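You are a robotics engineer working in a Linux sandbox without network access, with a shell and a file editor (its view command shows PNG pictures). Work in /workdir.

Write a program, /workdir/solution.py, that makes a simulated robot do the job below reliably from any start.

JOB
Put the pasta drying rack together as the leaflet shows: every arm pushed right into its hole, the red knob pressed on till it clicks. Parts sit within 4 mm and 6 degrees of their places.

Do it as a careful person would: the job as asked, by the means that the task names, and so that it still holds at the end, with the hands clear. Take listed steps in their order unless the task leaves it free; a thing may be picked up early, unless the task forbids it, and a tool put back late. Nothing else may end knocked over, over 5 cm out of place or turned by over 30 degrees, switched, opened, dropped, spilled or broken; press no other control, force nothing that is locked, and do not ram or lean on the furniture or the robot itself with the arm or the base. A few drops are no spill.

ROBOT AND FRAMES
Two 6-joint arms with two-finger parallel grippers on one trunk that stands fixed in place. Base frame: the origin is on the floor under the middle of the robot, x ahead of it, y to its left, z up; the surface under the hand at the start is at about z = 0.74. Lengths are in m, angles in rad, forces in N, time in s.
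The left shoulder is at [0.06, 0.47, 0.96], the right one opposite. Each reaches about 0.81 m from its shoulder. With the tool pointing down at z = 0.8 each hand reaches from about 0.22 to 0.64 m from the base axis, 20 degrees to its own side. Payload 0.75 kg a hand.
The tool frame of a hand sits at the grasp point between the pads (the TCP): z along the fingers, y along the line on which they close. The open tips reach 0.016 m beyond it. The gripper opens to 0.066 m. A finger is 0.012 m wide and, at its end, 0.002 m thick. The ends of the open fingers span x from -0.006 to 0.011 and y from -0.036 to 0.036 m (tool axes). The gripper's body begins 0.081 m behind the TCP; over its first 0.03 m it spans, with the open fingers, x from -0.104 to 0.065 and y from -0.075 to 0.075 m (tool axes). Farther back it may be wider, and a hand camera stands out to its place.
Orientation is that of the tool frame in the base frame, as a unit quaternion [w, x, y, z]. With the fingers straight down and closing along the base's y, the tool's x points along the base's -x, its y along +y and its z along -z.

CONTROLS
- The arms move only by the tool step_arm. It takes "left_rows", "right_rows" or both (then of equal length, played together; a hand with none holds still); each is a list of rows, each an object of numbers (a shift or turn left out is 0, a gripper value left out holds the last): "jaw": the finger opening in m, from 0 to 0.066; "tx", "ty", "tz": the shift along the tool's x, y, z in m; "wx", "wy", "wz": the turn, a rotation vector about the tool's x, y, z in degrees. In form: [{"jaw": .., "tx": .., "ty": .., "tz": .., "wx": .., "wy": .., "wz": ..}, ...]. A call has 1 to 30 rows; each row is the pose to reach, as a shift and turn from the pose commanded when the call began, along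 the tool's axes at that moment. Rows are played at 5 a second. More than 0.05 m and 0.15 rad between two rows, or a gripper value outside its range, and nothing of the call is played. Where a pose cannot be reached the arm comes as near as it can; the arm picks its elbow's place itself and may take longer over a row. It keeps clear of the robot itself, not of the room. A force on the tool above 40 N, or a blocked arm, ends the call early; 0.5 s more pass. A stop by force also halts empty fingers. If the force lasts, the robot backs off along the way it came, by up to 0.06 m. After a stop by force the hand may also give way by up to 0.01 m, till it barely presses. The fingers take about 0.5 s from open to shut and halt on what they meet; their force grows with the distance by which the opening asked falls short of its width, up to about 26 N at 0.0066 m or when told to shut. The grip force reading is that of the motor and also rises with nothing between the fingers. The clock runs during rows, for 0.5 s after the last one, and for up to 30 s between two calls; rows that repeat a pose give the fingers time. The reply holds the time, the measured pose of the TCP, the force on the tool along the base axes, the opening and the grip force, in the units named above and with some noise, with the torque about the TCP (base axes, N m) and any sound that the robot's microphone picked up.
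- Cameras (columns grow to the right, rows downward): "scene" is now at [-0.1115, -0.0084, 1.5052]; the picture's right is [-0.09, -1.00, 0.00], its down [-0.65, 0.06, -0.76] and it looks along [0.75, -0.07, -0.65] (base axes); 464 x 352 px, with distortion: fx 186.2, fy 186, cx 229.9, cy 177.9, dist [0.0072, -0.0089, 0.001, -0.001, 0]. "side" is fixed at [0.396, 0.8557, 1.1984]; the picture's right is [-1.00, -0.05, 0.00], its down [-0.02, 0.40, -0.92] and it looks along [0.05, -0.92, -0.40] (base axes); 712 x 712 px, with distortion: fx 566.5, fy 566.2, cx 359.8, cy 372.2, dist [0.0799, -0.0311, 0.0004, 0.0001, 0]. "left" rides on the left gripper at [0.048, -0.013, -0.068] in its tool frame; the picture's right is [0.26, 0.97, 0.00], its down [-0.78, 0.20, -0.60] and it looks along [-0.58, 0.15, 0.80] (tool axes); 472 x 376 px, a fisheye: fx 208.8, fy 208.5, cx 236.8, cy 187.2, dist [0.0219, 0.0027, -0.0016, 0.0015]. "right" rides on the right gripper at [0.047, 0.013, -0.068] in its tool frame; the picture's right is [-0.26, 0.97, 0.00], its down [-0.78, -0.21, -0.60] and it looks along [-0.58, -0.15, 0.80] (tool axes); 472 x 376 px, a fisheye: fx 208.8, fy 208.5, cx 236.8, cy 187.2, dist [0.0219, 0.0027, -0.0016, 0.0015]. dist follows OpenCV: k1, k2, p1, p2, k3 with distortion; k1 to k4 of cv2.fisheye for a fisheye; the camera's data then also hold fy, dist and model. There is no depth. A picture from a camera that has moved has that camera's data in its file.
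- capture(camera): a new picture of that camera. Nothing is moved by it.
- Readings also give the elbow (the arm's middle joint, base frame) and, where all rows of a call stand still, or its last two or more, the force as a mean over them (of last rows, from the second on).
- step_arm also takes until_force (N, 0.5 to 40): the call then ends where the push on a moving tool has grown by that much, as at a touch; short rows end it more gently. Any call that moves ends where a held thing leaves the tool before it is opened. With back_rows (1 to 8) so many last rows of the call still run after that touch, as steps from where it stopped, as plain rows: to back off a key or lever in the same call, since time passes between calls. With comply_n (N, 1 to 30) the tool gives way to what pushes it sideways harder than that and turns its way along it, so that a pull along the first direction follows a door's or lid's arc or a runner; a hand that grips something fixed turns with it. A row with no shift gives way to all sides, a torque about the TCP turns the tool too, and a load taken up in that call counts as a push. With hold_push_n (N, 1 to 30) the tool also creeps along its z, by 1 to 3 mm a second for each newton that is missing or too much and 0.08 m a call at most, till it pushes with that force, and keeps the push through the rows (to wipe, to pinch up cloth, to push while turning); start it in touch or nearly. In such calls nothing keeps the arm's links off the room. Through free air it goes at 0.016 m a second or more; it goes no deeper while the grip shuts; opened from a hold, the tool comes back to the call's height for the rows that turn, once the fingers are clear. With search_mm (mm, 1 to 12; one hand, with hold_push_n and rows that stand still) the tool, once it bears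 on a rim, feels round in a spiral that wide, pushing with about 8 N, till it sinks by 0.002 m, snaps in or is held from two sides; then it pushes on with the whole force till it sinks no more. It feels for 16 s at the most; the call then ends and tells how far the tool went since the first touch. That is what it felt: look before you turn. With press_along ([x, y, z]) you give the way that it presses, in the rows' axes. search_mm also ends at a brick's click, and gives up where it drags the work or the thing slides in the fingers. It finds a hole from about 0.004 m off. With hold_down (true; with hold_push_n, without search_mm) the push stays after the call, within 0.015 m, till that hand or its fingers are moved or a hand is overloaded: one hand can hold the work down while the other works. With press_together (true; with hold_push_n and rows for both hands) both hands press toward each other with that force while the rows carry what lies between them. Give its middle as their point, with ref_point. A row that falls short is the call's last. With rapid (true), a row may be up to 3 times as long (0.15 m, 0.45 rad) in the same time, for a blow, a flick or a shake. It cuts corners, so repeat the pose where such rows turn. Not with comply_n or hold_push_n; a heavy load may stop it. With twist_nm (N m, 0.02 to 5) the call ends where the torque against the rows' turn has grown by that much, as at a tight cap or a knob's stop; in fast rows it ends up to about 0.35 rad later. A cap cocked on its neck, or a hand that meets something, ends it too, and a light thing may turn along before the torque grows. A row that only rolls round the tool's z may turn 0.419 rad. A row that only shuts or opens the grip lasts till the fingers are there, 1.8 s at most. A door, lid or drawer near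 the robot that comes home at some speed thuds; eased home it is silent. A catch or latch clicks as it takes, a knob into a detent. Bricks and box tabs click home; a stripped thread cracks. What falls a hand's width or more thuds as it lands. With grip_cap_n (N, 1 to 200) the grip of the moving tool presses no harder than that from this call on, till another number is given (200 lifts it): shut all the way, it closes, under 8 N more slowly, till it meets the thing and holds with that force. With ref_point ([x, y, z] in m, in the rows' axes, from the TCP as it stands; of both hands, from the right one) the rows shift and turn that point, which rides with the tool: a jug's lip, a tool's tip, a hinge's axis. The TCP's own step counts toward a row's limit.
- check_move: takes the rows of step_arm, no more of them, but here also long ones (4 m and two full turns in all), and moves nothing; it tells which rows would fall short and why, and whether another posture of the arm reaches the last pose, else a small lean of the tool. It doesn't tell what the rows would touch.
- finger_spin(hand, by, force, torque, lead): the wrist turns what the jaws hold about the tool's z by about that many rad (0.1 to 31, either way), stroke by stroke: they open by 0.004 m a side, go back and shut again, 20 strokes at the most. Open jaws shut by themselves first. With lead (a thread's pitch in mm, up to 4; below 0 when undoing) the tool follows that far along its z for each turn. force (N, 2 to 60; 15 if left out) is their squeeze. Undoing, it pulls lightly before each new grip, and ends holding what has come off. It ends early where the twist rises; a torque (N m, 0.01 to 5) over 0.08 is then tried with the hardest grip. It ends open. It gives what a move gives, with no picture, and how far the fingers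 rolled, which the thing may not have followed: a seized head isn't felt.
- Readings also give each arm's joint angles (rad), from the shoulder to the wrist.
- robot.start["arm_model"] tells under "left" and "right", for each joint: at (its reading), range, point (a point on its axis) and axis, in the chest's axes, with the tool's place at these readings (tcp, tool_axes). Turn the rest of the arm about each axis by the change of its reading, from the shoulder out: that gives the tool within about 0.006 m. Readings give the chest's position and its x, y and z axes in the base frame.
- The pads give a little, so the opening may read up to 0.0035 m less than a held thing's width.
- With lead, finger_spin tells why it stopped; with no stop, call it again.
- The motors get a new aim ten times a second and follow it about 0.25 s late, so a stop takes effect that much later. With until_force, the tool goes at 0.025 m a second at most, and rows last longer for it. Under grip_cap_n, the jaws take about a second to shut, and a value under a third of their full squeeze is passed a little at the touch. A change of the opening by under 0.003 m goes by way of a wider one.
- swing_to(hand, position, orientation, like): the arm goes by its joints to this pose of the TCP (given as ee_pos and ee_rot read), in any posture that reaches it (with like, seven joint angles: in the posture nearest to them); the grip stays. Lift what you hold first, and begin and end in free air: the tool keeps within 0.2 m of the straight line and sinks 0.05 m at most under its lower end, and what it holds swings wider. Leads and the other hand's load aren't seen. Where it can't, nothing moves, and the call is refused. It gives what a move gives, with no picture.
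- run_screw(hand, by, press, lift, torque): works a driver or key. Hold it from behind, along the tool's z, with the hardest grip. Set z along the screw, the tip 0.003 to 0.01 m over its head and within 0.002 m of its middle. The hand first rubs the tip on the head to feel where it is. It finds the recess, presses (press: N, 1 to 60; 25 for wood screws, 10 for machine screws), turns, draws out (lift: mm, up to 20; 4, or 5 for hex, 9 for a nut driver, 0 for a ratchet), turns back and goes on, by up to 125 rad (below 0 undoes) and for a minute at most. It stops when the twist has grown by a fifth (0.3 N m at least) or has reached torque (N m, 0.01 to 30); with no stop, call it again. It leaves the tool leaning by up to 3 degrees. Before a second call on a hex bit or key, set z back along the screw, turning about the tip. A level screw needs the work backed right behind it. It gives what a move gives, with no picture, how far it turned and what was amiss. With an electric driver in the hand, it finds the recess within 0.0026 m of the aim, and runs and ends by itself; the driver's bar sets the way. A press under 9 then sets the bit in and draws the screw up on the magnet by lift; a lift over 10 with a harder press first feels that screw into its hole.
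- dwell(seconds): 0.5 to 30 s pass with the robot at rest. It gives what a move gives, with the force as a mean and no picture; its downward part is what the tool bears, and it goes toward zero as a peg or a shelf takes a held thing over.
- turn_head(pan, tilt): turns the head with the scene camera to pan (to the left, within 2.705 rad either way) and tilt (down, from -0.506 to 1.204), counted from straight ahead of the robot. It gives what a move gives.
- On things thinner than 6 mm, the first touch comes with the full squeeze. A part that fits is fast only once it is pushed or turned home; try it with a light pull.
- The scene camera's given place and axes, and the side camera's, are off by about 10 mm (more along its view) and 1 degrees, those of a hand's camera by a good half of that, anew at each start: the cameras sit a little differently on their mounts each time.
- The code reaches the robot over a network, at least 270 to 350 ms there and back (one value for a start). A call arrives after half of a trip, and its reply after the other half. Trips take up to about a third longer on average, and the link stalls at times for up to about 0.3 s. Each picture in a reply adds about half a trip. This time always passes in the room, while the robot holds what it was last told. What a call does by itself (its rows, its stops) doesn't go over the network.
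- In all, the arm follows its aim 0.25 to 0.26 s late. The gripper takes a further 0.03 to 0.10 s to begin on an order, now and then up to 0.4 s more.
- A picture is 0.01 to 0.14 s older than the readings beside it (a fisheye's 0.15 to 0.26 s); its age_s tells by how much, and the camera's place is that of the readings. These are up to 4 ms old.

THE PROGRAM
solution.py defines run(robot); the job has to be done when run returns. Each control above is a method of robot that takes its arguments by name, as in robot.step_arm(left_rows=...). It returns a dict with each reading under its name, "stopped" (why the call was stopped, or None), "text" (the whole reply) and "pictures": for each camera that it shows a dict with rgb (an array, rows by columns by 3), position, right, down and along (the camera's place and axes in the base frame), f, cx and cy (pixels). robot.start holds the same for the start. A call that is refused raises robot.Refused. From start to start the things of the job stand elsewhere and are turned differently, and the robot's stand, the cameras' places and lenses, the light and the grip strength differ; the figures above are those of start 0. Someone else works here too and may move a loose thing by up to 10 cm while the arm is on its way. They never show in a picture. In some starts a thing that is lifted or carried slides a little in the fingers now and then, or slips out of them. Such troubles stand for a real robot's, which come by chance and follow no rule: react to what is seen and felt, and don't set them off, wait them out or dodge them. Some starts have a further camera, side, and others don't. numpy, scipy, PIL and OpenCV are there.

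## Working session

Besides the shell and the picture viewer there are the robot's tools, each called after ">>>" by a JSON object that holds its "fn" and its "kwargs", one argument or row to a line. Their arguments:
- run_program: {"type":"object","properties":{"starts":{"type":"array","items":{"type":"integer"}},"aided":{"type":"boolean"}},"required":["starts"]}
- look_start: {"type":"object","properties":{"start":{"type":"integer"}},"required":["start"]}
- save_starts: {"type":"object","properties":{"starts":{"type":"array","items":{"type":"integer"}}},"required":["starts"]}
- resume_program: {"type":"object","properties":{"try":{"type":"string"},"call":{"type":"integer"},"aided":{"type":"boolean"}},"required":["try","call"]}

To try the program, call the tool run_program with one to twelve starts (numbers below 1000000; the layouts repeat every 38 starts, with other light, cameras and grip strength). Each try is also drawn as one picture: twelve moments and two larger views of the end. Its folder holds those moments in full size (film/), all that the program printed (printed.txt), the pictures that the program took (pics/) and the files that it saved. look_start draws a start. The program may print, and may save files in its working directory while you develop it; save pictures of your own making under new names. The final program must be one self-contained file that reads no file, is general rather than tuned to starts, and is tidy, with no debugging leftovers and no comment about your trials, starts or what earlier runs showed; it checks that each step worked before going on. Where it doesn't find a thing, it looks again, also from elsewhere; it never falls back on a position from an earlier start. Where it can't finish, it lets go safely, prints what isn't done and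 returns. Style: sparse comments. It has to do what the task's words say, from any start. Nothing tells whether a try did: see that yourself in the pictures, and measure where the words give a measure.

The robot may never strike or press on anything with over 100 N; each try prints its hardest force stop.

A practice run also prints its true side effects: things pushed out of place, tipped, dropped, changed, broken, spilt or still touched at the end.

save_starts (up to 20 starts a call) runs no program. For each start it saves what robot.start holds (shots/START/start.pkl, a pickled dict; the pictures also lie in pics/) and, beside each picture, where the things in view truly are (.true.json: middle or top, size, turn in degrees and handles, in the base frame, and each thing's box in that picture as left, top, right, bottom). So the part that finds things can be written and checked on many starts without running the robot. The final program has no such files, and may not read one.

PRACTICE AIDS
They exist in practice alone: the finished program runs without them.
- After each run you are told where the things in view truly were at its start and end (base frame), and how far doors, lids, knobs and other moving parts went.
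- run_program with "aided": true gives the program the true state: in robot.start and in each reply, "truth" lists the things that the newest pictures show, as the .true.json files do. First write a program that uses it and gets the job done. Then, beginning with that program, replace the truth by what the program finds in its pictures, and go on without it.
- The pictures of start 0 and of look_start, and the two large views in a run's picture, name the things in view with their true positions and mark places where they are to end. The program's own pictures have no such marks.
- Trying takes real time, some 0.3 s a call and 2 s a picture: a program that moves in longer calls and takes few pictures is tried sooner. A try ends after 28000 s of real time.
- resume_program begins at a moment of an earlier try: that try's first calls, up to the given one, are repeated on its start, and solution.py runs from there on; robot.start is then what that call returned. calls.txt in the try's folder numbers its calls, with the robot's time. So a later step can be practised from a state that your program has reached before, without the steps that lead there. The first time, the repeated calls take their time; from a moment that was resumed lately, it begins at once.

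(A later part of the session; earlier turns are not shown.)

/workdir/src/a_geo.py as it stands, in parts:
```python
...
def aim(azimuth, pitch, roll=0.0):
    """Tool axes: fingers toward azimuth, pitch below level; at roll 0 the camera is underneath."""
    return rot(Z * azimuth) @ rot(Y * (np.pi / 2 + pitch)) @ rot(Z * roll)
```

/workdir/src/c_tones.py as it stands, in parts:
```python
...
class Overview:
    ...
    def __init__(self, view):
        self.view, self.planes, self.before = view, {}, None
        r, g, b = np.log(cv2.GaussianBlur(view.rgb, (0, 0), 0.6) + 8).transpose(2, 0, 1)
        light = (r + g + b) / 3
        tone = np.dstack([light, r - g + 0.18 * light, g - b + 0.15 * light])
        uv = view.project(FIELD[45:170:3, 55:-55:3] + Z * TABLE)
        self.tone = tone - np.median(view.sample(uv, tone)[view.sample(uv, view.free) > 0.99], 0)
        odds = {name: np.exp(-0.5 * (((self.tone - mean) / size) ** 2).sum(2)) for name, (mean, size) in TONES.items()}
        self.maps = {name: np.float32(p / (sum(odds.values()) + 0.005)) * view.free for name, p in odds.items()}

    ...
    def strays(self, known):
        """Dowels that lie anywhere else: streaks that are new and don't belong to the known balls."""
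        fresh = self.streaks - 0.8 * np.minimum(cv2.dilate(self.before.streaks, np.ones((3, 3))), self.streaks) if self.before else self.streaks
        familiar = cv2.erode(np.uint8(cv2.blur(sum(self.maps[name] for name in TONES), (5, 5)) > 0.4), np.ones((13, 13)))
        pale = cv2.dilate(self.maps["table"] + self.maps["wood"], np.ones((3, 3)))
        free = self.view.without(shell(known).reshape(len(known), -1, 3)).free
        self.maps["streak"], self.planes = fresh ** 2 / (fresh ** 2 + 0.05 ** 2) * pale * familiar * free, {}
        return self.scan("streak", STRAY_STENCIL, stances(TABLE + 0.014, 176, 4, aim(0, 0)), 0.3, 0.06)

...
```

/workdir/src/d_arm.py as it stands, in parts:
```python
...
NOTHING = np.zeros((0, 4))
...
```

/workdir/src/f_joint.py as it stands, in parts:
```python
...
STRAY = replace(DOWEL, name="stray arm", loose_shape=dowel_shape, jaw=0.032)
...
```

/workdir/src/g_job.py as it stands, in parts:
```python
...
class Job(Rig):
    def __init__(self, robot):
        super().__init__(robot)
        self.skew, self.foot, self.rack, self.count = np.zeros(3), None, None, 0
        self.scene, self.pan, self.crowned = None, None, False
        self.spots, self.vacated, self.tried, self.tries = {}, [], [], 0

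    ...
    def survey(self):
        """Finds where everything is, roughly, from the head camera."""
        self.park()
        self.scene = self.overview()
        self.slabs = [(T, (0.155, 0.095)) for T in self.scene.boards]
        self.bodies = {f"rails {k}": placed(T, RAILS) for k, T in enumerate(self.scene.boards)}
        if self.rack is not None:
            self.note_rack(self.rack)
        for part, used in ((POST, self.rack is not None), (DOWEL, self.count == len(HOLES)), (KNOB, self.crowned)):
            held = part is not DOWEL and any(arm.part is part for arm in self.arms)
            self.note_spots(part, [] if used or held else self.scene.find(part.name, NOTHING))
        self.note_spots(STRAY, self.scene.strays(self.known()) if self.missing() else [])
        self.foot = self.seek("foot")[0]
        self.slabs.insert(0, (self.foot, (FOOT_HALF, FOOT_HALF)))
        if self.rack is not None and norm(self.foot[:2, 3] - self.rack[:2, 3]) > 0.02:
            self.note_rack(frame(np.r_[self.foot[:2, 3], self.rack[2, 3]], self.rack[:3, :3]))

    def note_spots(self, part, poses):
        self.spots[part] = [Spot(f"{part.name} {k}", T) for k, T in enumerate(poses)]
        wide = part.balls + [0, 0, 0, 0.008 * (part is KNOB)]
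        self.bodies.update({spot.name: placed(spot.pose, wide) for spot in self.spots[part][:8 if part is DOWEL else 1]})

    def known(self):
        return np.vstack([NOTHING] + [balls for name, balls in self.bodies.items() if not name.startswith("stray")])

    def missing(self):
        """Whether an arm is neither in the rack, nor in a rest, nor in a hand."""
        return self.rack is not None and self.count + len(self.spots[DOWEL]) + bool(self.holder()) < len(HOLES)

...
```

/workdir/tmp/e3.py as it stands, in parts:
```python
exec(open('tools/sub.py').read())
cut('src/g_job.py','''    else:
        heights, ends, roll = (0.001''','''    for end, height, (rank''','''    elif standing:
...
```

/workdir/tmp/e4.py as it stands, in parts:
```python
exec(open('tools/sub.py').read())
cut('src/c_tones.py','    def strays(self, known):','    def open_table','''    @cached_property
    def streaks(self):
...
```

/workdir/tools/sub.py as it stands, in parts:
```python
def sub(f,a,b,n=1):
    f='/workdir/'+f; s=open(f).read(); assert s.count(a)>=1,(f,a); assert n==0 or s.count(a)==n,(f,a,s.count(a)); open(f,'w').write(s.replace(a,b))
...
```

```bash
cd /workdir && cat src/e_rig.py
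```

```text
# ---------------------------------------------------------------- driving the robot

OPEN = 0.066


class Trouble(Exception):
    """A step didn't work."""


class Unseen(Trouble):
    """A thing wasn't where it was looked for."""


class Stuck(Trouble):
    """The held part has to be put down and taken anew."""


def friction_band(chain, q):
    """How far each joint rests from its command after a move up, and after a move down."""
    elbow, wrist, T = chain.links(q)
    way = unit(wrist - chain.shoulder - np.outer(wrist[:, 2] - chain.shoulder[2], Z))
    e, w, t = (((p - chain.shoulder) * way).sum(1) for p in (elbow, wrist, T[:, :3, 3]))
    a, b = (e + w + t)[:, None] / 3, ((w + t) / 2 - e)[:, None]
    up = np.array([-2.9, -0.4, -4, -2.6, -3, -2.3]) + a * [0, 14, 0, 0, 0, 0] + b * [0, 0, 19, 0, 0, 0]
    down = np.array([2.7, 0.5, 3.3, 0.7, 4, 1]) + a * [0, 85, 0, 0, 0, 0] + b * [0, 0, 39, 0, 0, 0]
    return up / 1000, down / 1000


def straight(A, B, step=0.01):
    x = gap(A, B)
    n = int(max(norm(x[:3]) / step, norm(x[3:]) / (5 * step))) + 1
    return [A @ twist(x * (k + 1) / n) for k in range(n)]


class Arm(Chain):
    """Poses and postures are true ones, the readings' error taken out; only command and orders are in the robot's terms."""

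    def __init__(self, rig, side):
        super().__init__(side)
        self.rig, self.side = rig, side
        self.error, self.bias = np.zeros(6), np.zeros(6)
        self.command = self.pose
        self.mount = self.camera_fix = None
        self.part = self.held = self.origin = None

    def reading(self, name):
        return self.rig.state[f"{self.side}_{name}"]

    @property
    def q(self):
        return np.delete(self.reading("joint angles"), 2) + self.error

    @property
    def correction(self):
        return self.forward(self.q) @ inv(self.forward(self.q - self.error))

    @property
    def pose(self):
        R = Rotation.from_quat(np.roll(self.reading("ee_rot"), -1)).as_matrix()
        return self.correction @ frame(self.reading("ee_pos"), R)

    @property
    def width(self):
        return self.reading("width")

    @property
    def load(self):
        return placed(self.held, self.part.balls) if self.part else NOTHING

    def balls(self):
        return self.body(self.q, self.width, self.load)[0]

    def play(self, poses, jaw=None, **options):
        rows = []
        for T in poses:
            rows += straight(rows[-1] if rows else self.command, T, 0.028)
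        for k in range(0, len(rows), 30):
            shifts = [gap(self.command, T) * np.repeat([1, 1 / DEG], 3) for T in rows[k:k + 30]]
            shifts = [dict(zip(("tx", "ty", "tz", "wx", "wy", "wz"), x.tolist())) for x in shifts]
            shifts = shifts if jaw is None else [dict(x, jaw=jaw) for x in shifts]
            reply = self.rig.call("step_arm", **{self.side + "_rows": shifts}, **options)
            self.command = rows[k:k + 30][-1]
            if reply["stopped"]:
                self.resync()
                raise Trouble(f"the {self.side} arm was stopped: {reply['stopped']}")

    def lead(self, path, before):
        """The commands that bring the joints to the postures of path in spite of friction and sag."""
        way = np.clip(np.diff(path, axis=0, prepend=before[None]) / 0.001, -1, 1)
        up, down = friction_band(self, path)
        return path - (up + down) / 2 - way * (up - down) / 2 - self.bias - self.error

    def exact_q(self):
        path = self.trace([self.pose], self.q)
        return self.q if path is None else path[0]

    def learn(self, q):
        miss = self.exact_q() - q
        if np.abs(miss).max() < 0.1:
            self.bias = np.clip(self.bias + 0.6 * np.clip(miss, -0.02, 0.02), -0.04, 0.04)

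    def swing(self, q):
        order = self.lead(q[None], self.q)[0]
        T = self.forward(order)
        reply = self.rig.call("swing_to", hand=self.side, position=T[:3, 3].tolist(), like=np.insert(order, 2, 0).tolist(),
                              orientation=np.roll(Rotation.from_matrix(T[:3, :3]).as_quat(), 1).tolist())
        self.command = T
        return reply

    def resync(self):
        try:
            self.swing(self.q)
        except Trouble:
            self.command = inv(self.correction) @ self.pose

    def slide(self, *poses, step=0.01, free=True, **options):
        """Straight from where the hand is through the poses; free: nothing is touched at the end."""
        line_up = [self.pose]
        for T in poses:
            line_up += straight(line_up[-1], T, step)
        path = self.trace(line_up[1:], self.q)
        if path is None:
            raise Trouble(f"the {self.side} arm can't reach")
        self.play(self.forward(self.lead(path, self.exact_q())), **options)
        if free:
            self.learn(path[-1])

    def settle(self, T, tolerance=0.001, tries=4):
        for _ in range(tries):
            x = gap(self.pose, T)
            if norm(x[:3]) < tolerance and norm(x[3:]) < 15 * tolerance:
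                break
            self.slide(T)

    def glide(self, q, **options):
        self.play(self.forward(self.lead(steps(self.q, q), self.q)), **options)

    def rise(self, height=1.1):
        """Lifts the hand by the shoulder, which takes it straight up at first."""
        path = self.q - np.outer(np.arange(0, 1, 0.02), np.eye(6)[1])
        self.glide(path[np.argmax(self.forward(path)[:, 2, 3] > height)])

    def nudge(self, *shifts, **options):
        """Small moves on from the present command, with the slack of joints that turn back taken up first."""
        q = self.exact_q()
        path, order = self.trace([frame(shift) @ self.pose for shift in shifts], q), self.trace([self.command], q)
        if path is None or order is None:
            raise Trouble(f"the {self.side} arm can't reach")
        orders, order = [], order[0]
        for before, goal in zip([q, *path], path):
            way = np.sign(goal - before) * (np.abs(goal - before) > 0.0015)
            order = order + goal - before
            order = order + way * (way * (self.lead(goal[None], before)[0] - order) - 0.004).clip(0)
            orders.append(order)
        self.play(self.forward(np.array(orders)), **options)

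    def stages(self, a, b):
        """Splits a joint move so that the tool runs nearly straight in each part."""
        tips = self.forward(np.linspace(a, b, 9))[:, :3, 3]
        if norm(tips - np.linspace(tips[0], tips[-1], 9), axis=1).max() < 0.035 and np.abs(b - a).max() < 2:
            return [b]
        return self.stages(a, (a + b) / 2) + self.stages((a + b) / 2, b)

    def elbow_room(self, q, width=OPEN):
        return spacing(self.body(q, width, self.load), self.rig.other(self).balls()).min()

    def sweep(self, q):
        """One joint move. With the post on an outstretched arm it goes slowly, or its inertia would read as a blow."""
        reply = None
        if self.part is not POST or min(self.q[2], q[2]) > 1.25:
            with suppress(Trouble):
                reply = self.swing(q)
        if reply is None:
            self.glide(q)
        if reply and reply["stopped"] or np.abs(self.q - q).max() > 0.25:
            self.resync()
            raise Trouble(f"the {self.side} arm was stopped on its way")

    def travel(self, goal, jaw=None):
        width = max(self.width, jaw or 0)
        route = find_path(self, self.q, goal, lambda q: self.rig.room(self, q, width, self.load))
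        if route is None or self.elbow_room(goal, width) < -0.003:
            raise Trouble(f"no clear way for the {self.side} arm")
        for a, b in zip(route, route[1:]):
            for q in self.stages(a, b):
                self.sweep(q)
        self.learn(goal)
        if jaw is not None and abs(jaw - self.width) > 0.002:
            self.grip(jaw)

    def grip(self, jaw, force=200):
        self.play([self.command] * 2, min(jaw, OPEN), grip_cap_n=force)

    def clasp(self, width, gently):
        """Shuts with full force; gently at first, where a jolt could topple something."""
        self.grip(width + 0.007)
        if gently:
            self.grip(0, 4)
        before = self.reading("grasp_force")
        self.grip(0)
        if gently and self.reading("grasp_force") < before + 3:
            self.grip(width + 0.004)
            self.grip(0)

    def look(self):
        view = View(self.rig.picture(self.side))
        view.pose = self.correction @ view.pose @ self.camera_fix
        view.tool = view.pose @ inv(self.mount)
        return view.without(finger_hulls(view.tool, self.width))

    def calibrate(self):
        """Finds how the camera truly sits on the hand from the outline of the open fingers."""
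        view = View(self.rig.picture(self.side))
        fit = view.search(fingers_shape(self.width), self.pose, spread(0.006, 0.008, view.eye(self.pose)), 4000)
        if fit.share < 0.65:
            return False
        self.mount = inv(fit.pose) @ view.pose
        self.camera_fix = inv(view.pose) @ self.pose @ self.mount
        return True


class Rig:
    def __init__(self, robot):
        self.robot, self.state = robot, robot.start
        self.left, self.right = Arm(self, "left"), Arm(self, "right")
        self.arms = self.left, self.right
        self.bodies, self.slabs, self.snaps = {}, [], 0

    def call(self, name, **arguments):
        try:
            reply = getattr(self.robot, name)(**arguments)
        except self.robot.Refused as refusal:
            raise Trouble(f"{name} was refused: {refusal}")
        self.snaps += any(word in str(reply.get("heard")) for word in ("snap", "click"))
        if "left_ee_pos" in reply:
            self.state = reply
        return reply

    def picture(self, camera):
        return self.call("capture", camera=camera)["pictures"][camera]

    def other(self, arm):
        return self.left if arm is self.right else self.right

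    def room(self, arm, q, width, load=NOTHING, ignore=()):
        """How clear the arm is of the table, the things and the other arm in each posture."""
        bodies = arm.body(q, width, load)
        things = [balls for name, balls in self.bodies.items() if name not in ignore]
        things += [] if "other arm" in ignore else [self.other(arm).balls()]
        x, z, r = bodies[..., 0], bodies[..., 2], bodies[..., 3]
        room = np.minimum(spacing(bodies, np.vstack(things + [NOTHING])), z - r - TABLE)
        for T, half in self.slabs:
            P = apply(inv(T), bodies[..., :3])
            outside = np.dstack([np.abs(P[..., :2]) - half, P[..., 2]])
            room = np.minimum(room, norm(outside.clip(0), axis=2) - r)
        trunk = np.maximum(x - 0.17, z - 0.92) - r
        return np.minimum(room, trunk).min(1)
```

```bash
cd /workdir && cat src/f_joint.py
```

```text
# ---------------------------------------------------------------- fitting one part into another

@dataclass(eq=False)
class Part:
    name: str
    shape: object
    loose_shape: object  # where it lies ready
    lead_shape: object  # what shows of it from the side while it is held
    sunk_shape: object  # and once it is in its hole
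    balls: np.ndarray
    width: float
    jaw: float
    tip: np.ndarray  # the end that goes in first, with z pointing the way in
    depth: float
    slant: float  # how far askew it may enter
    slip: tuple  # how far it may shift and turn in the fingers, its axis being z and the jaws' line y


DOWN = turn(X * np.pi)
POST = Part("post", post_shape, post_shape, post_shape, partial(post_shape, tenon=False), rod(Z * 0.02, Z * 0.228, 0.021),
            2 * POST_R, OPEN, DOWN, TENON_LENGTH, 1.8 * DEG, ([0.008, 0.001, 0.016], [0.02, 0.12, 0.04]))
DOWEL = Part("arm", dowel_shape, partial(dowel_shape, bright=-1), held_dowel_shape, partial(dowel_shape, span=(-DOWEL_HALF, 0.043)),
             rod(-Z * 0.069, Z * 0.069, 0.0065), 2 * DOWEL_R, 0.042, frame(Z * DOWEL_HALF), HOLE_DEPTH, 1.4 * DEG,
             ([0.002, 0.001, 0.01], [0.02, 0.05, 0.01]))
STRAY = replace(DOWEL, name="stray arm", loose_shape=dowel_shape, jaw=0.032)
KNOB = Part("knob", knob_shape, knob_shape, knob_shape, partial(knob_shape, peg=False), np.array([[0, 0, 0, 0.0185], [0, 0, -0.022, 0.007]]),
            0.035, OPEN, frame(Z * PEG_END) @ DOWN, PEG_LENGTH, 2.5 * DEG, ([0.005, 0.001, 0.005], [0.15, 0.15, 0.01]))
DITHER = np.array([[0, 0], [0, 0], [1, 0], [-1, 0], [0, 1], [0, -1]]) * 0.0015


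def locate(view, shape, T, cov, what, wide=False, others=()):
    """Fits the shape within cov of T; where that leaves doubt, also near the other poses, each with its cov."""
    fit = view.search(shape, T, cov) if wide else view.follow(shape, T, cov)
    for other in others:
        if fit.share < 0.72:
            other = view.search(shape, *other)
            fit = other if other.score > fit.score + 3 else fit
    if fit.share < 0.45 + 0.015 * fit.surprise:
        raise Unseen(f"the {what} wasn't seen where it should be")
    return fit


def in_fingers(T, shift, angle):
    """Covariance of the pose T in the hand, in its own axes, for a part that shifts and turns between the pads."""
    A = adjoint(inv(T) @ frame(PAD, between(Z, T[:3, 2])))
    return A @ spread(shift, angle) @ A.T


def swung(held, angle):
    return frame(PAD) @ turn(Y * angle) @ frame(-PAD) @ held


def felt(arm, wide=True):
    """Looks how the held part sits in the fingers, where it may have slid or swung."""
    view = arm.look()
    guess, cov = view.tool @ arm.held, in_fingers(arm.held, *arm.part.slip)
    swings = [swung(arm.held, angle) for angle in (0, 0.5, -0.4, 1, 1.5, 2)]
    others = [(view.tool @ T, in_fingers(T, *arm.part.slip) + in_fingers(T, [0.006, 0, 0.006], Y * 0.25)) for T in swings]
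    fit = locate(view, arm.part.shape, guess, cov if wide else cov / 3, "held " + arm.part.name, wide, others)
    arm.held = inv(view.tool) @ (fit.pose if arm.part is POST else respun(fit.pose, guess))
    return view, fit


def awkward(part, G):
    """Whether the hand, so placed on the part, would be in the way at the hole."""
    if part is KNOB:
        return G[2, 2] > -0.47 or G[2, 0] > -0.3 or abs(G[2, 1]) > 0.22
    return part is STRAY or part is DOWEL and not 0.31 < G[2, 2] < 0.88


class Joint:
    """A held part on its way into a hole of the site, with the other hand looking on from the side."""

    def __init__(self, arm, watcher, shape, site, seen, hole):
        self.arm, self.watcher, self.part = arm, watcher, arm.part
        self.shape, self.seen, self.last, self.hole = shape, seen, seen, hole
        self.target, self.tip, self.snaps = site @ hole, arm.held @ arm.part.tip, arm.rig.snaps

    def offset(self):
        """The tip's pose in the hole's frame, by the arm's readings."""
        return inv(self.target) @ self.arm.pose @ self.tip

    def compare(self, view, site, part):
        """The tip's pose in the hole's frame as one picture shows it, and its covariance."""
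        tip = part.pose @ self.part.tip
        offset = inv(site.pose @ self.hole) @ tip
        A, B, ray = adjoint(inv(tip) @ site.pose), adjoint(inv(self.part.tip)), np.r_[view.eye(tip), 0, 0, 0]
        cov = A @ inv(site.info) @ A.T + B @ inv(part.info) @ B.T + np.outer(ray, ray) * (0.003 * norm(ray) / self.part.width) ** 2
        return offset if self.part is POST else respun(offset, np.eye(4)), cov + spread(0.0003, 0.004)

    def covering(self, T):
        return [shell(placed(T, self.part.balls))] + list(finger_hulls(T @ inv(self.arm.held), self.arm.width))

    def side_view(self):
        """The watcher's picture, the site in it, and where the readings put the part."""
        view = self.watcher.look()
        guess = self.seen @ self.hole @ self.offset() @ inv(self.part.tip)
        bare = view.without(self.covering(guess))
        site = locate(bare, self.shape, self.last, spread(0.003, 0.025), "hole", others=[(self.last, spread(0.012, 0.05))])
        self.last = site.pose
        return view, site, guess

    def own_view(self, view, part, offset, cov):
        guess, A = part.pose @ self.part.tip @ inv(offset) @ inv(self.hole), adjoint(self.hole)
        view, swing = view.without(self.covering(part.pose)[:1]), in_fingers(self.arm.held @ self.part.tip, 0, Y * 0.05)
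        try:
            site = locate(view, self.shape, guess, A @ (cov + swing + spread(0.002, 0.02)) @ A.T, "hole")
        except Unseen:
            return []
        offset, cov = self.compare(view, site, part)
        return [(offset, cov + swing)]

    def check_spiral(self, view, T):
        """The holes repeat along their spiral; only the tenon tells whether the post's fit is on the right turn of it."""
        scores = {i: view.refine(post_shape, T @ SPIRAL[i], spread(0.002, 0.02)).score + 3 * (i == 0) for i in range(-3, 4)}
        best = max(scores, key=scores.get)
        if best:
            self.arm.held, self.arm.origin = self.arm.held @ SPIRAL[best], self.arm.origin @ SPIRAL[best]
            raise Trouble("the post faces another way than it seemed to")

    def measure(self, wide=False):
        """Corrects the tip's place from both hands' pictures; tells whether all that should show it did."""
        arm, before = self.arm, self.arm.held
        own = felt(arm, wide) if wide or self.part is not POST else None
        if self.part is DOWEL and awkward(DOWEL, inv(arm.held)):
            raise Stuck("the arm has swung in the fingers")
        if wide or self.part is KNOB:
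            self.tip = arm.held @ inv(before) @ self.tip
        view, site, guess = self.side_view()
        cov = spread(*((0.008, 0.04) if wide else (0.003, 0.025)), self.part.tip[:3, 3])
        cov += in_fingers(arm.held, 0, Y * (0.1 if wide else 0.02))
        view = view if wide else view.without(self.covering(guess)[1:])
        part = locate(view, self.part.lead_shape, guess, cov, self.part.name, wide)
        if wide and self.part is POST:
            self.check_spiral(view, part.pose)
        estimates = [self.compare(view, site, part)]
        if self.part is not POST:
            estimates += self.own_view(*own, *estimates[0])
        self.seen, self.tip = site.pose, inv(arm.pose) @ self.target @ fuse(estimates)
        if self.part is DOWEL:
            # The hand's own camera can't tell how a dowel has swung between the pads.
            swing = rotvec(between(arm.held[:3, 2], arm.pose[:3, :3].T @ part.pose[:3, 2]))[1]
            arm.held = swung(arm.held, swing)
        return len(estimates) > 1 or self.part is POST

    def progress(self):
        """Where the tip is in the hole's frame, and how far the hole has given way."""
        view, site, T = self.side_view()
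        if self.part is not DOWEL:
            cov = spread(0.003, 0.025, self.part.tip[:3, 3])
            T = locate(view.without(self.covering(T)[1:]), self.part.sunk_shape, T, cov, self.part.name).pose
        hole = site.pose @ self.hole
        return (inv(hole) @ T @ self.part.tip)[:3, 3], (inv(self.seen @ self.hole) @ hole)[2, 3]

    def stand_off(self, distance):
        """Brings the tip before the hole, coming from behind so that no joint has slack on the way in."""
        self.arm.slide(*[self.target @ frame(-Z * d) @ inv(self.tip) for d in (distance + 0.007, distance)])

    def creep(self, aside, advance):
        x = self.offset()[:3, 3]
        self.arm.nudge(self.target[:3, :3] @ np.r_[0.8 * (aside - x[:2]) * (x[2] < -0.001), advance])

    def push(self, distance):
        n = int(abs(distance) / 0.004) + 1
        self.arm.nudge(*np.outer(np.arange(1, n + 1) / n, self.target[:3, 2] * distance))

    def back_off(self, distance):
        if self.offset()[2, 3] > -distance:
            self.push(-distance - self.offset()[2, 3])

    def align(self):
        for k in range(6):
            self.stand_off(0.013)
            sure = self.measure()
            x = gap(frame(-Z * 0.013), self.offset())
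            if norm(x[:3]) < 0.005 and norm(x[3:]) < self.part.slant * (1 + k / 4) and (sure or k > 2):
                return
        raise Trouble(f"the {self.part.name} wouldn't line up")

    def try_hole(self, aside):
        self.align()
        for _ in range(7):
            x = self.offset()[:3, 3]
            if x[2] > -0.005 and norm(x[:2] - aside) < 0.0007:
                break
            self.creep(aside, np.clip(0.6 * (-0.003 - x[2]), -0.003, 0.004))
        for _ in range(3):
            self.creep(aside, min(0.004, self.part.depth - 0.003 - self.offset()[2, 3]))
        tip = self.progress()[0]
        if 0.0025 < tip[2] <= 0.006:
            self.push(0.005)
            tip = self.progress()[0]
        return tip[2] if norm(tip[:2]) < 0.007 else 0

    def enter(self):
        """Gets the tip a little way into the hole, and tells how far."""
        try:
            self.measure(wide=True)
            for aside in DITHER:
                depth = self.try_hole(aside)
                if depth > 0.006:
                    return depth
                self.back_off(0.008)
            raise Trouble(f"the {self.part.name} wouldn't go in")
        except Trouble:
            self.back_off(0.03)
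            raise

    def drive(self, depth):
        """Pushes the post on until it bottoms, and tells whether it is right in."""
        with suppress(Trouble):
            self.push(TENON_LENGTH - depth + 0.002)
            for _ in range(6):
                before, depth = depth, self.progress()[0][2]
                if depth > TENON_LENGTH - 0.002 or depth < before + 0.0005:
                    break
                self.push(0.004)
        return depth > TENON_LENGTH - 0.004

    def stroke(self, depth):
        """Sends a dowel home with fingers that slide along it: held fast, it would wedge in the loose post."""
        self.arm.grip(0, 1)
        with suppress(Trouble):
            for _ in range(4):
                self.push(max(HOLE_DEPTH + 0.005 - depth, 0.006))
                (_, _, depth), give = self.progress()
                if depth > HOLE_DEPTH + 0.005 or give > 0.012 and depth > 0.015:
                    break

    def press(self):
        """Presses the knob on. It is fast if it clicks, or else if the post comes along at a light pull."""
        arm, rig = self.arm, self.arm.rig
        for force in (4, 8, 14, 22):
            if rig.snaps == self.snaps:
                rig.call("step_arm", **{arm.side + "_rows": [{}] * 10}, hold_push_n=force, press_along=(-arm.pose[2, :3]).tolist())
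        arm.resync()
        if rig.snaps > self.snaps:
            return True
        self.push(-0.011)
        (_, _, depth), give = self.progress()
        fast = depth > PEG_LENGTH - 0.004 and give < -0.003
        self.push(0.001 - give if fast else -0.02)
        return fast
```

```bash
cd /workdir && cat exp/dev.py exp/chaos.py tools/sub.py tools/sm.py tools/fin.py tmp/t11.py; cat tools/dv.py | head -60
```

```text
import pickle,time,traceback,sys
np.set_printoptions(precision=4, suppress=True, linewidth=200)
class _Log:
    n=0; f=open('log.pkl','wb')
    def append(s,x): pickle.dump(x,s.f); s.f.flush(); s.n+=1
    def __len__(s): return s.n
SPENT={}; LOG=_Log(); NOTES=[]; DEV=open('dev.txt','w'); T0=time.time(); ROB=[None]; JOB=[None]
def say(*a): print('%4d'%(len(LOG)-1),*a,file=DEV,flush=True)
class Logged:
    def __init__(s,r):
        s._r=r; s.start=r.start; s.Refused=r.Refused; LOG.append(('start',{},r.start)); s.truth=r.start.get('truth') or []; ROB[0]=s; s.known={}; s.watch()
    def watch(s):
        for n in ('rack foot','rack post','top knob'):
            for t in s.thing(n):
                c=np.array(t['centre'])
                if n in s.known and norm(c-s.known[n])>0.02 and c[2]<0.88 and (n!='top knob' or c[2]<.78): say('MOVED',n,s.known[n],c,t['tilt'])
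                s.known[n]=c
    def __getattr__(s,n):
        f=getattr(s._r,n)
        def g(**k):
            t0=time.time()
            try: o=f(**k); SPENT[n]=SPENT.get(n,0)+time.time()-t0
            except s.Refused as e: say("REFUSED",n,e); raise
            LOG.append((n,k,o))
            if o.get('pictures') and 'truth' in o: s.truth=o['truth']; s.watch()
            ex=[l for l in o['text'].split('\n') if not l.startswith(('t:','left_','right_','chest','head','taken','left joints allow','right joints allow','every row','stops so far'))]
            if ex: say('NOTE',n,ex)
            return o
        return g
    def thing(s,n): return [t for t in s.truth if t['name']==n]
def mm(x): return (np.asarray(x)*np.repeat([1000,1/DEG],3)[:len(x)]).round(1)
def tr(n):
    return [(t['centre'],t['yaw'],t['tilt']) for t in ROB[0].thing(n) if n!='drying arm' or t['centre'][2]>.8]
def true_depths():
    r=ROB[0]; p=r.thing('rack post'); f=r.known.get('rack foot')
    if not p or f is None: return None
    c=np.array(p[0]['centre']); out={}
    for t in r.thing('drying arm'):
        d=np.array(t['centre'])
        if d[2]>.83:
            ax=c+(c-f)*[1,1,0]*(d[2]-c[2])/0.105; i=int(round((d[2]-0.8505)/0.01662)); out[i]=round(1000*(0.095-norm((d-ax)[:2])),1)
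    return dict(sorted((k,float(v)) for k,v in out.items()))
def hook(cls,name,after=None,before=None):
    f=getattr(cls,name) if cls else globals()[name]
    def g(*a,**k):
        if before: before(*a,**k)
        o=f(*a,**k)
        if after: after(o,*a,**k)
        return o
    setattr(cls,name,g) if cls else globals().__setitem__(name,g)
_vi=View.__init__
def _init(s,*a,**k): _vi(s,*a,**k); s.call=len(LOG)-1
View.__init__=_init
def keep(view,shape,fit,tag): NOTES.append(dict(call=view.call,tag=tag,share=fit.share,T=fit.pose,cam=view.pose,uv=np.float32(view.project(apply(fit.pose,shape(view.eye(fit.pose))[:,:3])))))
_loc=locate
def locate(view,shape,T,cov,what,wide=False,others=()):
    fit=view.search(shape,T,cov) if wide else view.follow(shape,T,cov)
    for o in others:
      if fit.share<0.72:
        f2=view.search(shape,*o)
        if f2.score>fit.score+3: say('   wider',what,'%.2f %.2f'%(fit.share,f2.share),'%.1f %.1f'%(fit.score,f2.score),mm(gap(T,f2.pose)),mm(gap(T,fit.pose))); fit=f2
    keep(view,shape,fit,what); NOTES[-1].update(prior=T,cov=cov,free=np.packbits(view.free>0.5))
    if wide or fit.share<0.6 or fit.surprise>6: say('   see',what,'%.2f %.0f'%(fit.share,fit.surprise),mm(gap(T,fit.pose)))
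    class V:
        search=follow=staticmethod(lambda *a:fit)
    return _loc(V,shape,T,cov,what,wide)
hook(Joint,'compare',lambda o,s,v,a,b:say('     cmp %.2f %.2f'%(a.share,b.share),mm(gap(np.eye(4),o[0])),'sd',mm(np.sqrt(np.diag(o[1])))[:5],'read',mm(gap(np.eye(4),s.offset()))[:5]))
hook(Joint,'progress',lambda o,s:say('   progress',mm(np.array([o[0][2],o[1]])),mm(o[0][:2]),'%.0fN'%s.arm.reading('grasp_force'),true_depths() if s.part is DOWEL else tr({POST:'rack post',KNOB:'top knob'}[s.part]),[t[2] for t in tr('rack post')]))
hook(Joint,'creep',lambda o,s,*a:say('      creep',mm(s.offset()[:3,3])))
hook(Job,'survey',lambda o,s:say('SURVEY t=%d real=%d'%(s.state['t'],time.time()-T0),'foot',s.foot[:2,3],tr('rack foot'),{p.name:len(v) for p,v in s.spots.items()},true_depths()))
hook(Job,'close_on',lambda o,s,arm,part,*a:say('  gripped',arm.side,part.name,arm.width,mm(gap(a[-1],inv(o)))))
hook(Job,'turn_rack',lambda o,s,a:say('  turned',s.rack[:2,3],'%.0f'%(heading(s.rack[:,0])/DEG),tr('rack post'),tr('rack foot')),lambda s,a:say('TURN %.0f'%(a/DEG),'%.0f'%(heading(s.rack[:,0])/DEG),tr('rack post')))
hook(Job,'register',lambda o,s:say('  errors',[(a.error/DEG).round(1) for a in s.arms],s.skew))
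hook(Job,'work_place',lambda o,s:say('  place',o[:2],s.foot[:2,3]))
hook(Job,'see_foot',lambda o,s,*a:say('    foot',o[0][:2,3],'%.0f'%(heading(o[0][:,0])/DEG),tr('rack foot')))
_ls=least_squares
def least_squares(*a,**k):
    f=_ls(*a,**k); say('  misfit max %.1f rms %.2f'%(np.abs(f.fun).max(),np.sqrt((f.fun**2).mean()))); return f
def _g(o,s,arm,i): say('  gauge',i,'%.1f'%(1000*o[0]),true_depths())
hook(Job,'gauge',_g)
hook(Job,'seek',lambda o,s,n:(n!='foot' or s.pan) and say('  seek',n,len(o)))
hook(Job,'recognise',lambda o,s,v,p,T:p is KNOB and say('  knob seen',o[:3,3],'tilt %.0f head %.0f'%(np.arccos(o[2,2])/DEG,heading(o[:,2])/DEG),tr('top knob')))
hook(Joint,'press',lambda o,s:say('  pressed',o,tr('top knob')))
def loose(): return [(t['name'][-4:],t['centre'],t['yaw']) for t in ROB[0].truth if t['name'] in('drying arm','rack post') and t['centre'][2]<.8 and not .7685<t['centre'][2]<.7715]
hook(Job,'put_back',lambda o,s,a:say('PUT BACK'))
hook(Job,'survey',lambda o,s:(s.spots[STRAY] or loose()) and say('  STRAYS',[(x.pose[:2,3].round(3).tolist(),round(heading(x.pose[:,2])/DEG)) for x in s.spots[STRAY]],loose()))
hook(Job,'recover',None,lambda s,t:(say('TROUBLE',repr(sys.exc_info()[1]),[(f.name,f.lineno) for f in traceback.extract_tb(sys.exc_info()[2])][1:])))
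def _a(s,step):
    JOB[0]=s; name=getattr(step,'func',step).__name__; a=getattr(step,'args',()); say('STEP',name,a)
    st={k:v for k,v in s.__dict__.items() if k in KEEP}; st['arms']=[{k:v for k,v in arm.__dict__.items() if k in('command','bias','error','mount','camera_fix')} for arm in s.arms]
    STATES[len(LOG)-1]=pickle.dumps((name,a,st))
STATES={}; KEEP=('skew','foot','rack','count','tried','pan')
hook(Job,'attempt',None,_a)
main=run
def run(robot):
    try: main(Logged(robot))
    except Exception: say(traceback.format_exc()); print('CRASH',repr(sys.exc_info()[1]))
    finally:
        say('END real=%d'%(time.time()-T0),{k:int(v) for k,v in SPENT.items()}); pickle.dump(NOTES,open('notes.pkl','wb')); pickle.dump(STATES,open('states.pkl','wb'))
# post and three dowels, with drops and swings put in on purpose
import zlib
def main(r):
    rng=np.random.default_rng(zlib.crc32(r.start['pictures']['scene']['rgb'].tobytes())); j=Job(r); todo=[]
    def before_bring(s,arm,holes,*a):
        if todo and todo[0]=='drop':
            todo.pop(0); c,q=s.entries(arm,arm.part,inv(arm.held),holes())
            route=find_path(arm,arm.q,q[c.argmin(),0],lambda q:j.room(arm,q,arm.width,arm.load))
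            path=[q for a,b in zip(route,route[1:]) for q in steps(a,b,0.1)]; n=int(rng.integers(len(path)))
            for q in path[:n+1][::-1][::4][::-1]: arm.sweep(q)
            say('DROP at',arm.pose[:3,3]); arm.grip(min(arm.width+0.012,OPEN)); arm.slide(arm.pose@frame(-Z*.03)); arm.grip(0); raise Trouble('dropped')
    def after_grip(o,s,arm,part,*a):
        if todo and todo[0]=='swing' and part is DOWEL:
            todo.pop(0); a=rng.uniform(30,125-np.arccos(o[2,2])/DEG); say('SWING %.0f'%a); arm.grip(.02)
            with suppress(Trouble): arm.slide(*[arm.pose@swung(np.eye(4),-t*DEG) for t in np.linspace(0,a,8)])
            arm.grip(0)
    hook(Job,'bring',None,before_bring); hook(Job,'close_on',after_grip)
    A=list(j.agenda().values())
    try:
        for s in A[:3]: j.attempt(s)
        if POSTDROP: todo.append('drop')
        j.attempt(A[3])
        for s,t in zip(A[4:],() if POSTDROP else ('drop','swing','drop')): todo[:]=[t]; j.attempt(s)
    except Trouble as t: print('GAVE UP',t)
    j.attempt(j.stand_clear); j.survey()
POSTDROP=0
def sub(f,a,b,n=1):
    f='/workdir/'+f; s=open(f).read(); assert s.count(a)>=1,(f,a); assert n==0 or s.count(a)==n,(f,a,s.count(a)); open(f,'w').write(s.replace(a,b))
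def cut(f,a,b,new):
    f='/workdir/'+f; s=open(f).read(); i=s.index(a); j=len(s) if b is None else s.index(b,i+1); open(f,'w').write(s[:i]+new+s[j:])
import sys,glob,re
pat=re.compile(sys.argv[2] if len(sys.argv)>2 else 'TROUBLE|NOTE|REFUSED|END|Error|MOVED top')
w=int(sys.argv[3]) if len(sys.argv)>3 else 200
for d in sorted(glob.glob(f'/workdir/runs/{sys.argv[1]}*'),key=lambda s:int(s.split('start')[-1])):
    print('==',d.split('/')[-1])
    for l in open(d+'/dev.txt'):
        if pat.search(l): print(re.sub(r' +',' ',l.rstrip().replace('[([','').replace(', 0)]','').replace('array','').replace('(the readings are from after the stop); the commanded pose is now the measured one',''))[:w])
# final true state from the last truth in each log (last SURVEY line + knob)
import sys,glob,re
for d in sorted(glob.glob(f'/workdir/runs/{sys.argv[1]}*'),key=lambda s:int(s.split('start')[-1])):
    L=open(d+'/dev.txt').read().split('\n'); last=[l for l in L if 'SURVEY' in l][-1]
    print(d.split('start')[-1],last[last.rindex('{'):] if '{0:' in last else last[-80:])
exec(open('/workdir/tools/dv.py').read())
run=sys.argv[1]; L=load(run); side=sys.argv[4]; C=Chain(side)
for i in range(int(sys.argv[2]),int(sys.argv[3])):
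    n,k,o=L[i]
    if n=='capture':
        print(i,'capture',k['camera'],[(t['centre'],t['yaw'],t['tilt']) for t in o.get('truth',[]) if t['name']=='drying arm' and t['centre'][2]>.775]); continue
    if 'left_ee_pos' not in o: continue
    q=np.delete(o[side+'_joint angles'],2); T=tool(o,side)
    print(i,n,k.get('hand','') or [a for a in k if 'rows' in a],round(o['t'],1),np.round(o[side+'_ee_pos'],3),T[:3,2].round(2),q.round(2),o[side+'_wrist_force'],o[side+'_width'],o[side+'_grasp_force'],k.get('grip_cap_n',''),'STOP' if o['stopped'] else '')
import sys,glob,pickle,json,time
sys.path.insert(0,'/workdir/tools')
for f in sorted(glob.glob('/workdir/src/[a-y]_*.py')): exec(compile(open(f).read(),f,'exec'))
np.set_printoptions(precision=4, suppress=True, linewidth=170)
import cam
def q2R(q): return Rotation.from_quat([q[1],q[2],q[3],q[0]]).as_matrix()
def tool(o,h): return frame(o[h+'_ee_pos'],q2R(o[h+'_ee_rot']))
def load(run):
    f=open((glob.glob(f'/workdir/runs/{run}/log.pkl')+glob.glob(f'/workdir/runs/{run}*/log.pkl'))[0],'rb'); L=[]
    while True:
        try: x=pickle.load(f)
        except Exception: return L
        if isinstance(x,list): return x
        L.append(x)
def shots(L,c):
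    last=None
    for i,l in enumerate(L):
        n,o=l[0],l[2]
        if 'left_ee_pos' in o: last=o
        if n=='capture' and c in o['pictures']: yield i,o['pictures'][c],last,o.get('truth')
def draw(v,items,sc=2,gamma=1):
    im=cv2.resize((255*(v.rgb[...,::-1]/255)**gamma*(0.7+0.3*v.free[...,None])).astype(np.uint8),None,fx=sc,fy=sc,interpolation=cv2.INTER_CUBIC)
    for (shape,T),c in zip(items,[(255,0,0),(0,255,0),(255,255,0),(255,0,255),(0,0,255)]*9):
        for u in v.project(apply(T,shape(v.eye(T))[:,:3])): cv2.circle(im,tuple(int(a) for a in np.clip((u+0.5)*sc,-1e4,1e4)),1,c,-1)
    return im
def crop(im,c,half,sc):
    c=np.clip((np.array(c)+.5)*sc,0,[im.shape[1],im.shape[0]]).astype(int); return cv2.copyMakeBorder(im,half,half,half,half,0)[c[1]:c[1]+2*half,c[0]:c[0]+2*half]
def sheet(ims,cols,out='/workdir/tmp/a.png',labels=None):
    h=max(i.shape[0] for i in ims); w=max(i.shape[1] for i in ims); S=np.zeros(((len(ims)+cols-1)//cols*h,cols*w,3),np.uint8)
    for k,im in enumerate(ims):
        im=im.copy()
        if labels: cv2.putText(im,str(labels[k]),(3,14),0,0.5,(0,255,0),1)
        S[k//cols*h:k//cols*h+im.shape[0],k%cols*w:k%cols*w+im.shape[1]]=im
    cv2.imwrite(out,S)
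def bundle(items,mk,g0,gs,iters=6,scale=None,reaches=(2,2)):
    # items: [view,T,cov,prior,arg]; mk(g,arg)->shape ; shared parameters g
    g=np.array(g0,float); gs=np.array(gs,float); n=len(g)
    for it in range(iters):
        Hs=np.diag(gs**-2.); bs=(g0-g)/gs**2; sh=[]
        for I in items:
            v,T,cov,prior,arg=I; f=v.refine(mk(g,arg),T,cov,reaches,prior); I[1]=T=f.pose; sh.append(f.share); eye=v.eye(T)
            E=mk(g,arg)(eye); uv,nr,pol,J=v.linearise(T,E); off,w,seen=v.probe(uv,nr,pol,2); w=w/(1+(off/0.7)**2)**2
            try: Jg=np.stack([((mk(g+np.eye(n)[i]*1e-6,arg)(eye)[:,:3]-E[:,:3])*J[:,:3]).sum(1)/1e-6 for i in range(n)],1)
            except ValueError: continue
            A=np.c_[Jg,J]; H=A.T@(A*w[:,None]); b=A.T@(w*off); H[n:,n:]+=inv(cov)*.5; b[n:]+=inv(cov)*.5@gap(T,prior)
            K=H[:n,n:]@inv(H[n:,n:]); Hs+=H[:n,:n]-K@H[n:,:n]; bs+=b[:n]-K@b[n:]
        g=g+np.linalg.solve(Hs,bs); print(it,'share %.3f'%np.mean(sh),(g*(1000 if scale is None else np.array(scale))).round(2))
    print('sd',(np.sqrt(np.diag(inv(Hs)))*0.3*(1000 if scale is None else np.array(scale))).round(2))
    return g
def notes(run): return pickle.load(open((glob.glob(f'/workdir/runs/{run}/notes.pkl')+glob.glob(f'/workdir/runs/{run}*/notes.pkl'))[0],'rb'))
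def noteview(L,n):
    c=[k for k in L[n['call']][2]['pictures']][0]; v=View(L[n['call']][2]['pictures'][c],n.get('cam'))
    if 'tool' in n:
        v=v.without(finger_hulls(n['tool'],n['width']))
    return v
def commands(L,upto):
    cmd={s:tool(L[0][2],s) for s in ('left','right')}
    for n,k,o in L[:upto+1]:
        if n=='swing_to': cmd[k['hand']]=frame(k['position'],q2R(k['orientation']))
        for s in cmd:
```

```bash
cd /workdir && python - <<'E'
exec(open('tools/sub.py').read())
sub('src/c_tones.py','self.view, self.planes, self.before = view, {}, None','self.view, self.planes, self.old_streaks = view, {}, 0')
sub('src/c_tones.py','''        fresh = self.streaks - 0.8 * np.minimum(cv2.dilate(self.before.streaks, np.ones((3, 3))), self.streaks) if self.before else self.streaks
''','''        fresh = self.streaks - 0.8 * np.minimum(self.old_streaks, self.streaks)
''')
sub('src/c_tones.py','176, 4, aim(0, 0)), 0.3, 0.06)','176, 4, aim(0, 0)), 0.33, 0.06)')
sub('src/g_job.py','''        self.note_spots(STRAY, self.scene.strays(self.known()) if self.missing() else [])
''','''        if self.missing():
            self.scene.old_streaks = self.old_streaks
        else:
            self.old_streaks = cv2.dilate(self.scene.streaks, np.ones((3, 3)))
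        self.note_spots(STRAY, self.scene.strays(self.known()) if self.missing() else [])
''')
sub('src/g_job.py','self.scene, self.pan, self.crowned = None, None, False','self.scene, self.old_streaks, self.pan, self.crowned = None, 0, None, False')
sub('src/g_job.py','''        return np.vstack([NOTHING] + [balls for name, balls in self.bodies.items() if not name.startswith("stray")])''','''        return np.vstack([NOTHING] + [balls + [0, 0, 0, 0.01 * (name == "rack")]
                                      for name, balls in self.bodies.items() if not name.startswith("stray")])''')
E
python tools/sm.py 054_start227 'TROUBLE|NOTE(?!.*snap)|REFUSED|Error|MOVED top|PUT BACK|STRAYS|DROP|SWING|gripped|STEP|see stray' 230
```

```text
== 054_start227
 0 STEP prepare ()
 9 STEP g ()
 37 STEP draw_foot ()
 48 STEP set_post ()
 64 gripped left post 0.0389 [ 0.8 -0. -0. -0.4 -0.1 0.2]
 70 NOTE step_arm ['stopped in row 3 (left hand): the force on the tool passed its limit at 40 N ']
 71 TROUBLE Trouble('the left arm was stopped: stopped in row 3 (left hand): the force on the tool passed its limit at 40 N ') [('set_post', 1687), ('g', 1962), ('bring', 1622), ('travel', 930), ('sweep', 918), ('glide', 880), ('p
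 72 NOTE step_arm ['stopped in row 3 (left hand): the force on the tool passed its limit at 40 N ']
 75 NOTE step_arm ['stopped in row 4 (left hand): the force on the tool passed its limit at 40 N ']
 76 TROUBLE Trouble('the left arm was stopped: stopped in row 4 (left hand): the force on the tool passed its limit at 40 N ') [('set_post', 1685), ('g', 1962), ('g', 1962), ('survey', 1386), ('park', 1314), ('travel', 930), ('swe
 106 STEP set_dowel (0,)
 123 gripped right post 0.0395 [-0.3 -0. -0.7 -0.2 -0.1 -0.3]
 144 gripped right arm 0.0091 [ 0.2 -0. 0.9 -0. -0.2 -0. ]
 148 DROP at [ 0.4464 -0.2076 0.8509]
 151 TROUBLE Trouble('dropped') [('set_dowel', 1826), ('insert_dowel', 1780), ('g', 1961), ('before_bring', 2025)]
 156 STRAYS 0.384, -0.124], 28), ([0.344, 0.036], 92), ([0.332, -0.156], 32), ([0.748, -0.32], 88)] [(' arm', [0.396, -0.12, 0.746], -151.0)]
 160 see stray arm 0.77 2 [17.4 -4. 11.1 -0.6 -1.3 -0.4]
 162 see stray arm 0.76 1 [-11. -1.2 1.1 0.3 -0.7 0.1]
 163 see stray arm 0.79 0 [-2.1 -0.5 -3.8 0.4 1.4 -0.1]
 166 NOTE step_arm ['stopped in row 2 (right hand): the force on the tool passed its limit at 40 N ']
 167 TROUBLE Trouble('the right arm was stopped: stopped in row 2 (right hand): the force on the tool passed its limit at 40 N ') [('set_dowel', 1822), ('fetch_any', 1554), ('fetch', 1540), ('g', 1962), ('g', 1962), ('close_on', 1
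 173 STRAYS 0.384, -0.124], 28), ([0.344, 0.028], 92), ([0.332, -0.156], 32), ([0.748, -0.32], 84)] [(' arm', [0.396, -0.12, 0.746], -151.0)]
 178 see stray arm 0.76 2 [ 3.1 2.9 -36.8 3. 1.8 0. ]
 181 see stray arm 0.66 1 [ 8.5 -0.3 11.4 0.2 2. -0.1]
 182 see stray arm 0.64 1 [ 4.2 -1.3 6.3 1. -1.9 -0.4]
 194 TROUBLE Trouble('the fingers missed the stray arm') [('set_dowel', 1822), ('fetch_any', 1554), ('fetch', 1540), ('g', 1962), ('g', 1962), ('close_on', 1518)]
 201 STRAYS 0.384, -0.124], 28), ([0.344, 0.036], 92), ([0.332, -0.156], 32), ([0.748, -0.32], 88)] [(' arm', [0.396, -0.12, 0.746], -151.0)]
 205 see stray arm 0.70 5 [ 0.2 5.4 -68.5 3.9 1.3 0. ]
 208 see stray arm 0.75 4 [25.9 3. 1.6 0.4 -2.7 -0.1]
 209 see stray arm 0.66 1 [ 7.7 1.1 -4.5 -0.3 1. 0.1]
 216 NOTE step_arm ['stopped in row 1 (right hand): the force on the tool passed its limit at 40 N ']
 217 TROUBLE Trouble('the right arm was stopped: stopped in row 1 (right hand): the force on the tool passed its limit at 40 N ') [('set_dowel', 1822), ('fetch_any', 1554), ('fetch', 1540), ('g', 1962), ('g', 1962), ('close_on', 1
 223 STRAYS 0.384, -0.124], 28), ([0.344, 0.024], 92), ([0.332, -0.156], 32), ([0.748, -0.324], 88)] [(' arm', [0.396, -0.12, 0.746], -151.0)]
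 223 TROUBLE Trouble('the stray arm is out of reach') [('set_dowel', 1822), ('fetch_any', 1553)]
 226 STRAYS 0.384, -0.124], 28), ([0.344, 0.032], 92), ([0.332, -0.156], 32), ([0.344, 0.484], 88)] [(' arm', [0.396, -0.12, 0.746], -151.0)]
 229 see stray arm 0.67 1 [-6.1 2. 31.5 -1.1 -3.2 0.1]
 232 see stray arm 0.70 3 [22.5 10.7 14.3 0.5 2.9 0.7]
 233 see stray arm 0.73 2 [-3.1 11.7 -1.9 0.4 0.4 2.5]
 246 TROUBLE Trouble('the fingers missed the stray arm') [('set_dowel', 1822), ('fetch_any', 1554), ('fetch', 1540), ('g', 1962), ('g', 1962), ('close_on', 1518)]
 251 STRAYS 0.384, -0.124], 28), ([0.344, 0.04], 92), ([0.332, -0.156], 32), ([0.748, -0.32], 88)] [(' arm', [0.396, -0.12, 0.746], -151.0)]
 255 see stray arm 0.77 1 [ 6.3 -6.6 13.6 0.3 -2. -0.5]
 259 see stray arm 0.68 0 [ 1.8 -1.1 1.8 -0.8 1.8 -0.1]
 260 see stray arm 0.70 0 [ 1.3 -1. 1.1 -0.8 0.2 -0.2]
 269 gripped right stray arm 0.0107 [-1. -0. -4.4 -0.1 -0.3 -0.3]
 280 PUT BACK
 295 gripped right arm 0.0086 [ 0.5 -0. 0.6 -0.2 -0. -0.1]
 330 STEP set_dowel (1,)
 346 gripped left post 0.0392 [ 0.4 0. -0.1 0.1 -0.1 0.3]
 368 gripped left arm 0.0106 [ 0.5 -0. 0.9 0. -0.1 -0.2]
 368 SWING 61
 373 TROUBLE Stuck('the arm sits badly in the fingers') [('set_dowel', 1826), ('insert_dowel', 1777)]
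 382 PUT BACK
 396 gripped left arm 0.0106 [ 0.2 0. -1. 0. -0.2 0. ]
 431 STEP set_dowel (2,)
 448 gripped left post 0.0395 [-0.6 -0. 0.2 0. -0.1 -0.3]
 469 gripped right arm 0.0106 [ 0.1 -0. 0.7 -0. 0.1 -0.1]
 472 DROP at [ 0.4455 -0.1217 0.884 ]
 473 NOTE step_arm ['heard: thud']
 475 TROUBLE Trouble('dropped') [('set_dowel', 1826), ('insert_dowel', 1780), ('g', 1961), ('before_bring', 2025)]
 479 STRAYS 0.396, -0.18], 44), ([0.344, 0.052], 88), ([0.44, -0.136], 48), ([0.748, -0.324], 88)] [(' arm', [0.441, -0.145, 0.746], -137.0)]
 483 see stray arm 0.70 4 [ 8.3 8.9 -56.5 2.9 1.2 0.3]
 486 see stray arm 0.75 1 [ 3.7 0.9 3.9 -1. 7.8 0. ]
 487 see stray arm 0.75 0 [-0.2 0.4 0. -0. 0.7 0.1]
 492 NOTE step_arm ['stopped in row 2 (right hand): the force on the tool passed its limit at 51 N ']
 493 TROUBLE Trouble('the right arm was stopped: stopped in row 2 (right hand): the force on the tool passed its limit at 51 N ') [('set_dowel', 1822), ('fetch_any', 1554), ('fetch', 1540), ('g', 1962), ('g', 1962), ('close_on', 1
 499 STRAYS 0.436, -0.144], 40), ([0.344, 0.052], 88), ([0.392, -0.188], 48), ([0.752, -0.32], 84)] [(' arm', [0.441, -0.145, 0.746], -137.0)]
 503 see stray arm 0.64 0 [ 7.1 8.9 -3.8 -1.1 0.5 0.5]
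 506 see stray arm 0.74 0 [ 1.9 -1.1 1.8 -0.8 3. -0. ]
 507 see stray arm 0.72 0 [ 0.4 -1.1 0.2 -0.7 0.4 -0.1]
 512 NOTE step_arm ['stopped in row 2 (right hand): the force on the tool passed its limit at 50 N ']
 513 TROUBLE Trouble('the right arm was stopped: stopped in row 2 (right hand): the force on the tool passed its limit at 50 N ') [('set_dowel', 1822), ('fetch_any', 1554), ('fetch', 1540), ('g', 1962), ('g', 1962), ('close_on', 1
 519 STRAYS 0.636, -0.268], 84), ([0.404, -0.172], 44), ([0.344, 0.036], 92), ([0.752, -0.324], 84)] [(' arm', [0.441, -0.145, 0.746], -137.0)]
 523 see stray arm 0.94 2 [-17.3 20.7 -3.3 0.3 -0.2 1.6]
 525 see stray arm 0.95 0 [-0.5 0. -0.8 0.1 -0.4 0. ]
 526 see stray arm 0.95 0 [-0.3 0.1 -0.6 0. -0. 0. ]
 532 gripped right stray arm 0.0106 [-0.1 0. -0.4 0.1 -0.2 0.1]
 543 PUT BACK
 546 STRAYS 0.404, -0.172], 44), ([0.344, 0.052], 88), ([0.756, -0.32], 88), ([0.452, -0.136], 36)] [(' arm', [0.441, -0.145, 0.746], -137.0)]
 556 gripped left post 0.0395 [0.4 0. 0.6 0.3 0.1 0. ]
 576 gripped left post 0.0394 [-0.2 -0. -0. -0.1 -0.3 -0.3]
 597 gripped right arm 0.0104 [-0.4 0. 0.7 -0. 0.1 0.3]
 631 STEP stand_clear ()
 637 STRAYS 0.44, -0.148], 36), ([0.344, 0.044], 88), ([0.552, -0.052], 76), ([0.392, -0.184], 40)] [(' arm', [0.445, -0.148, 0.746], -142.0)]
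```

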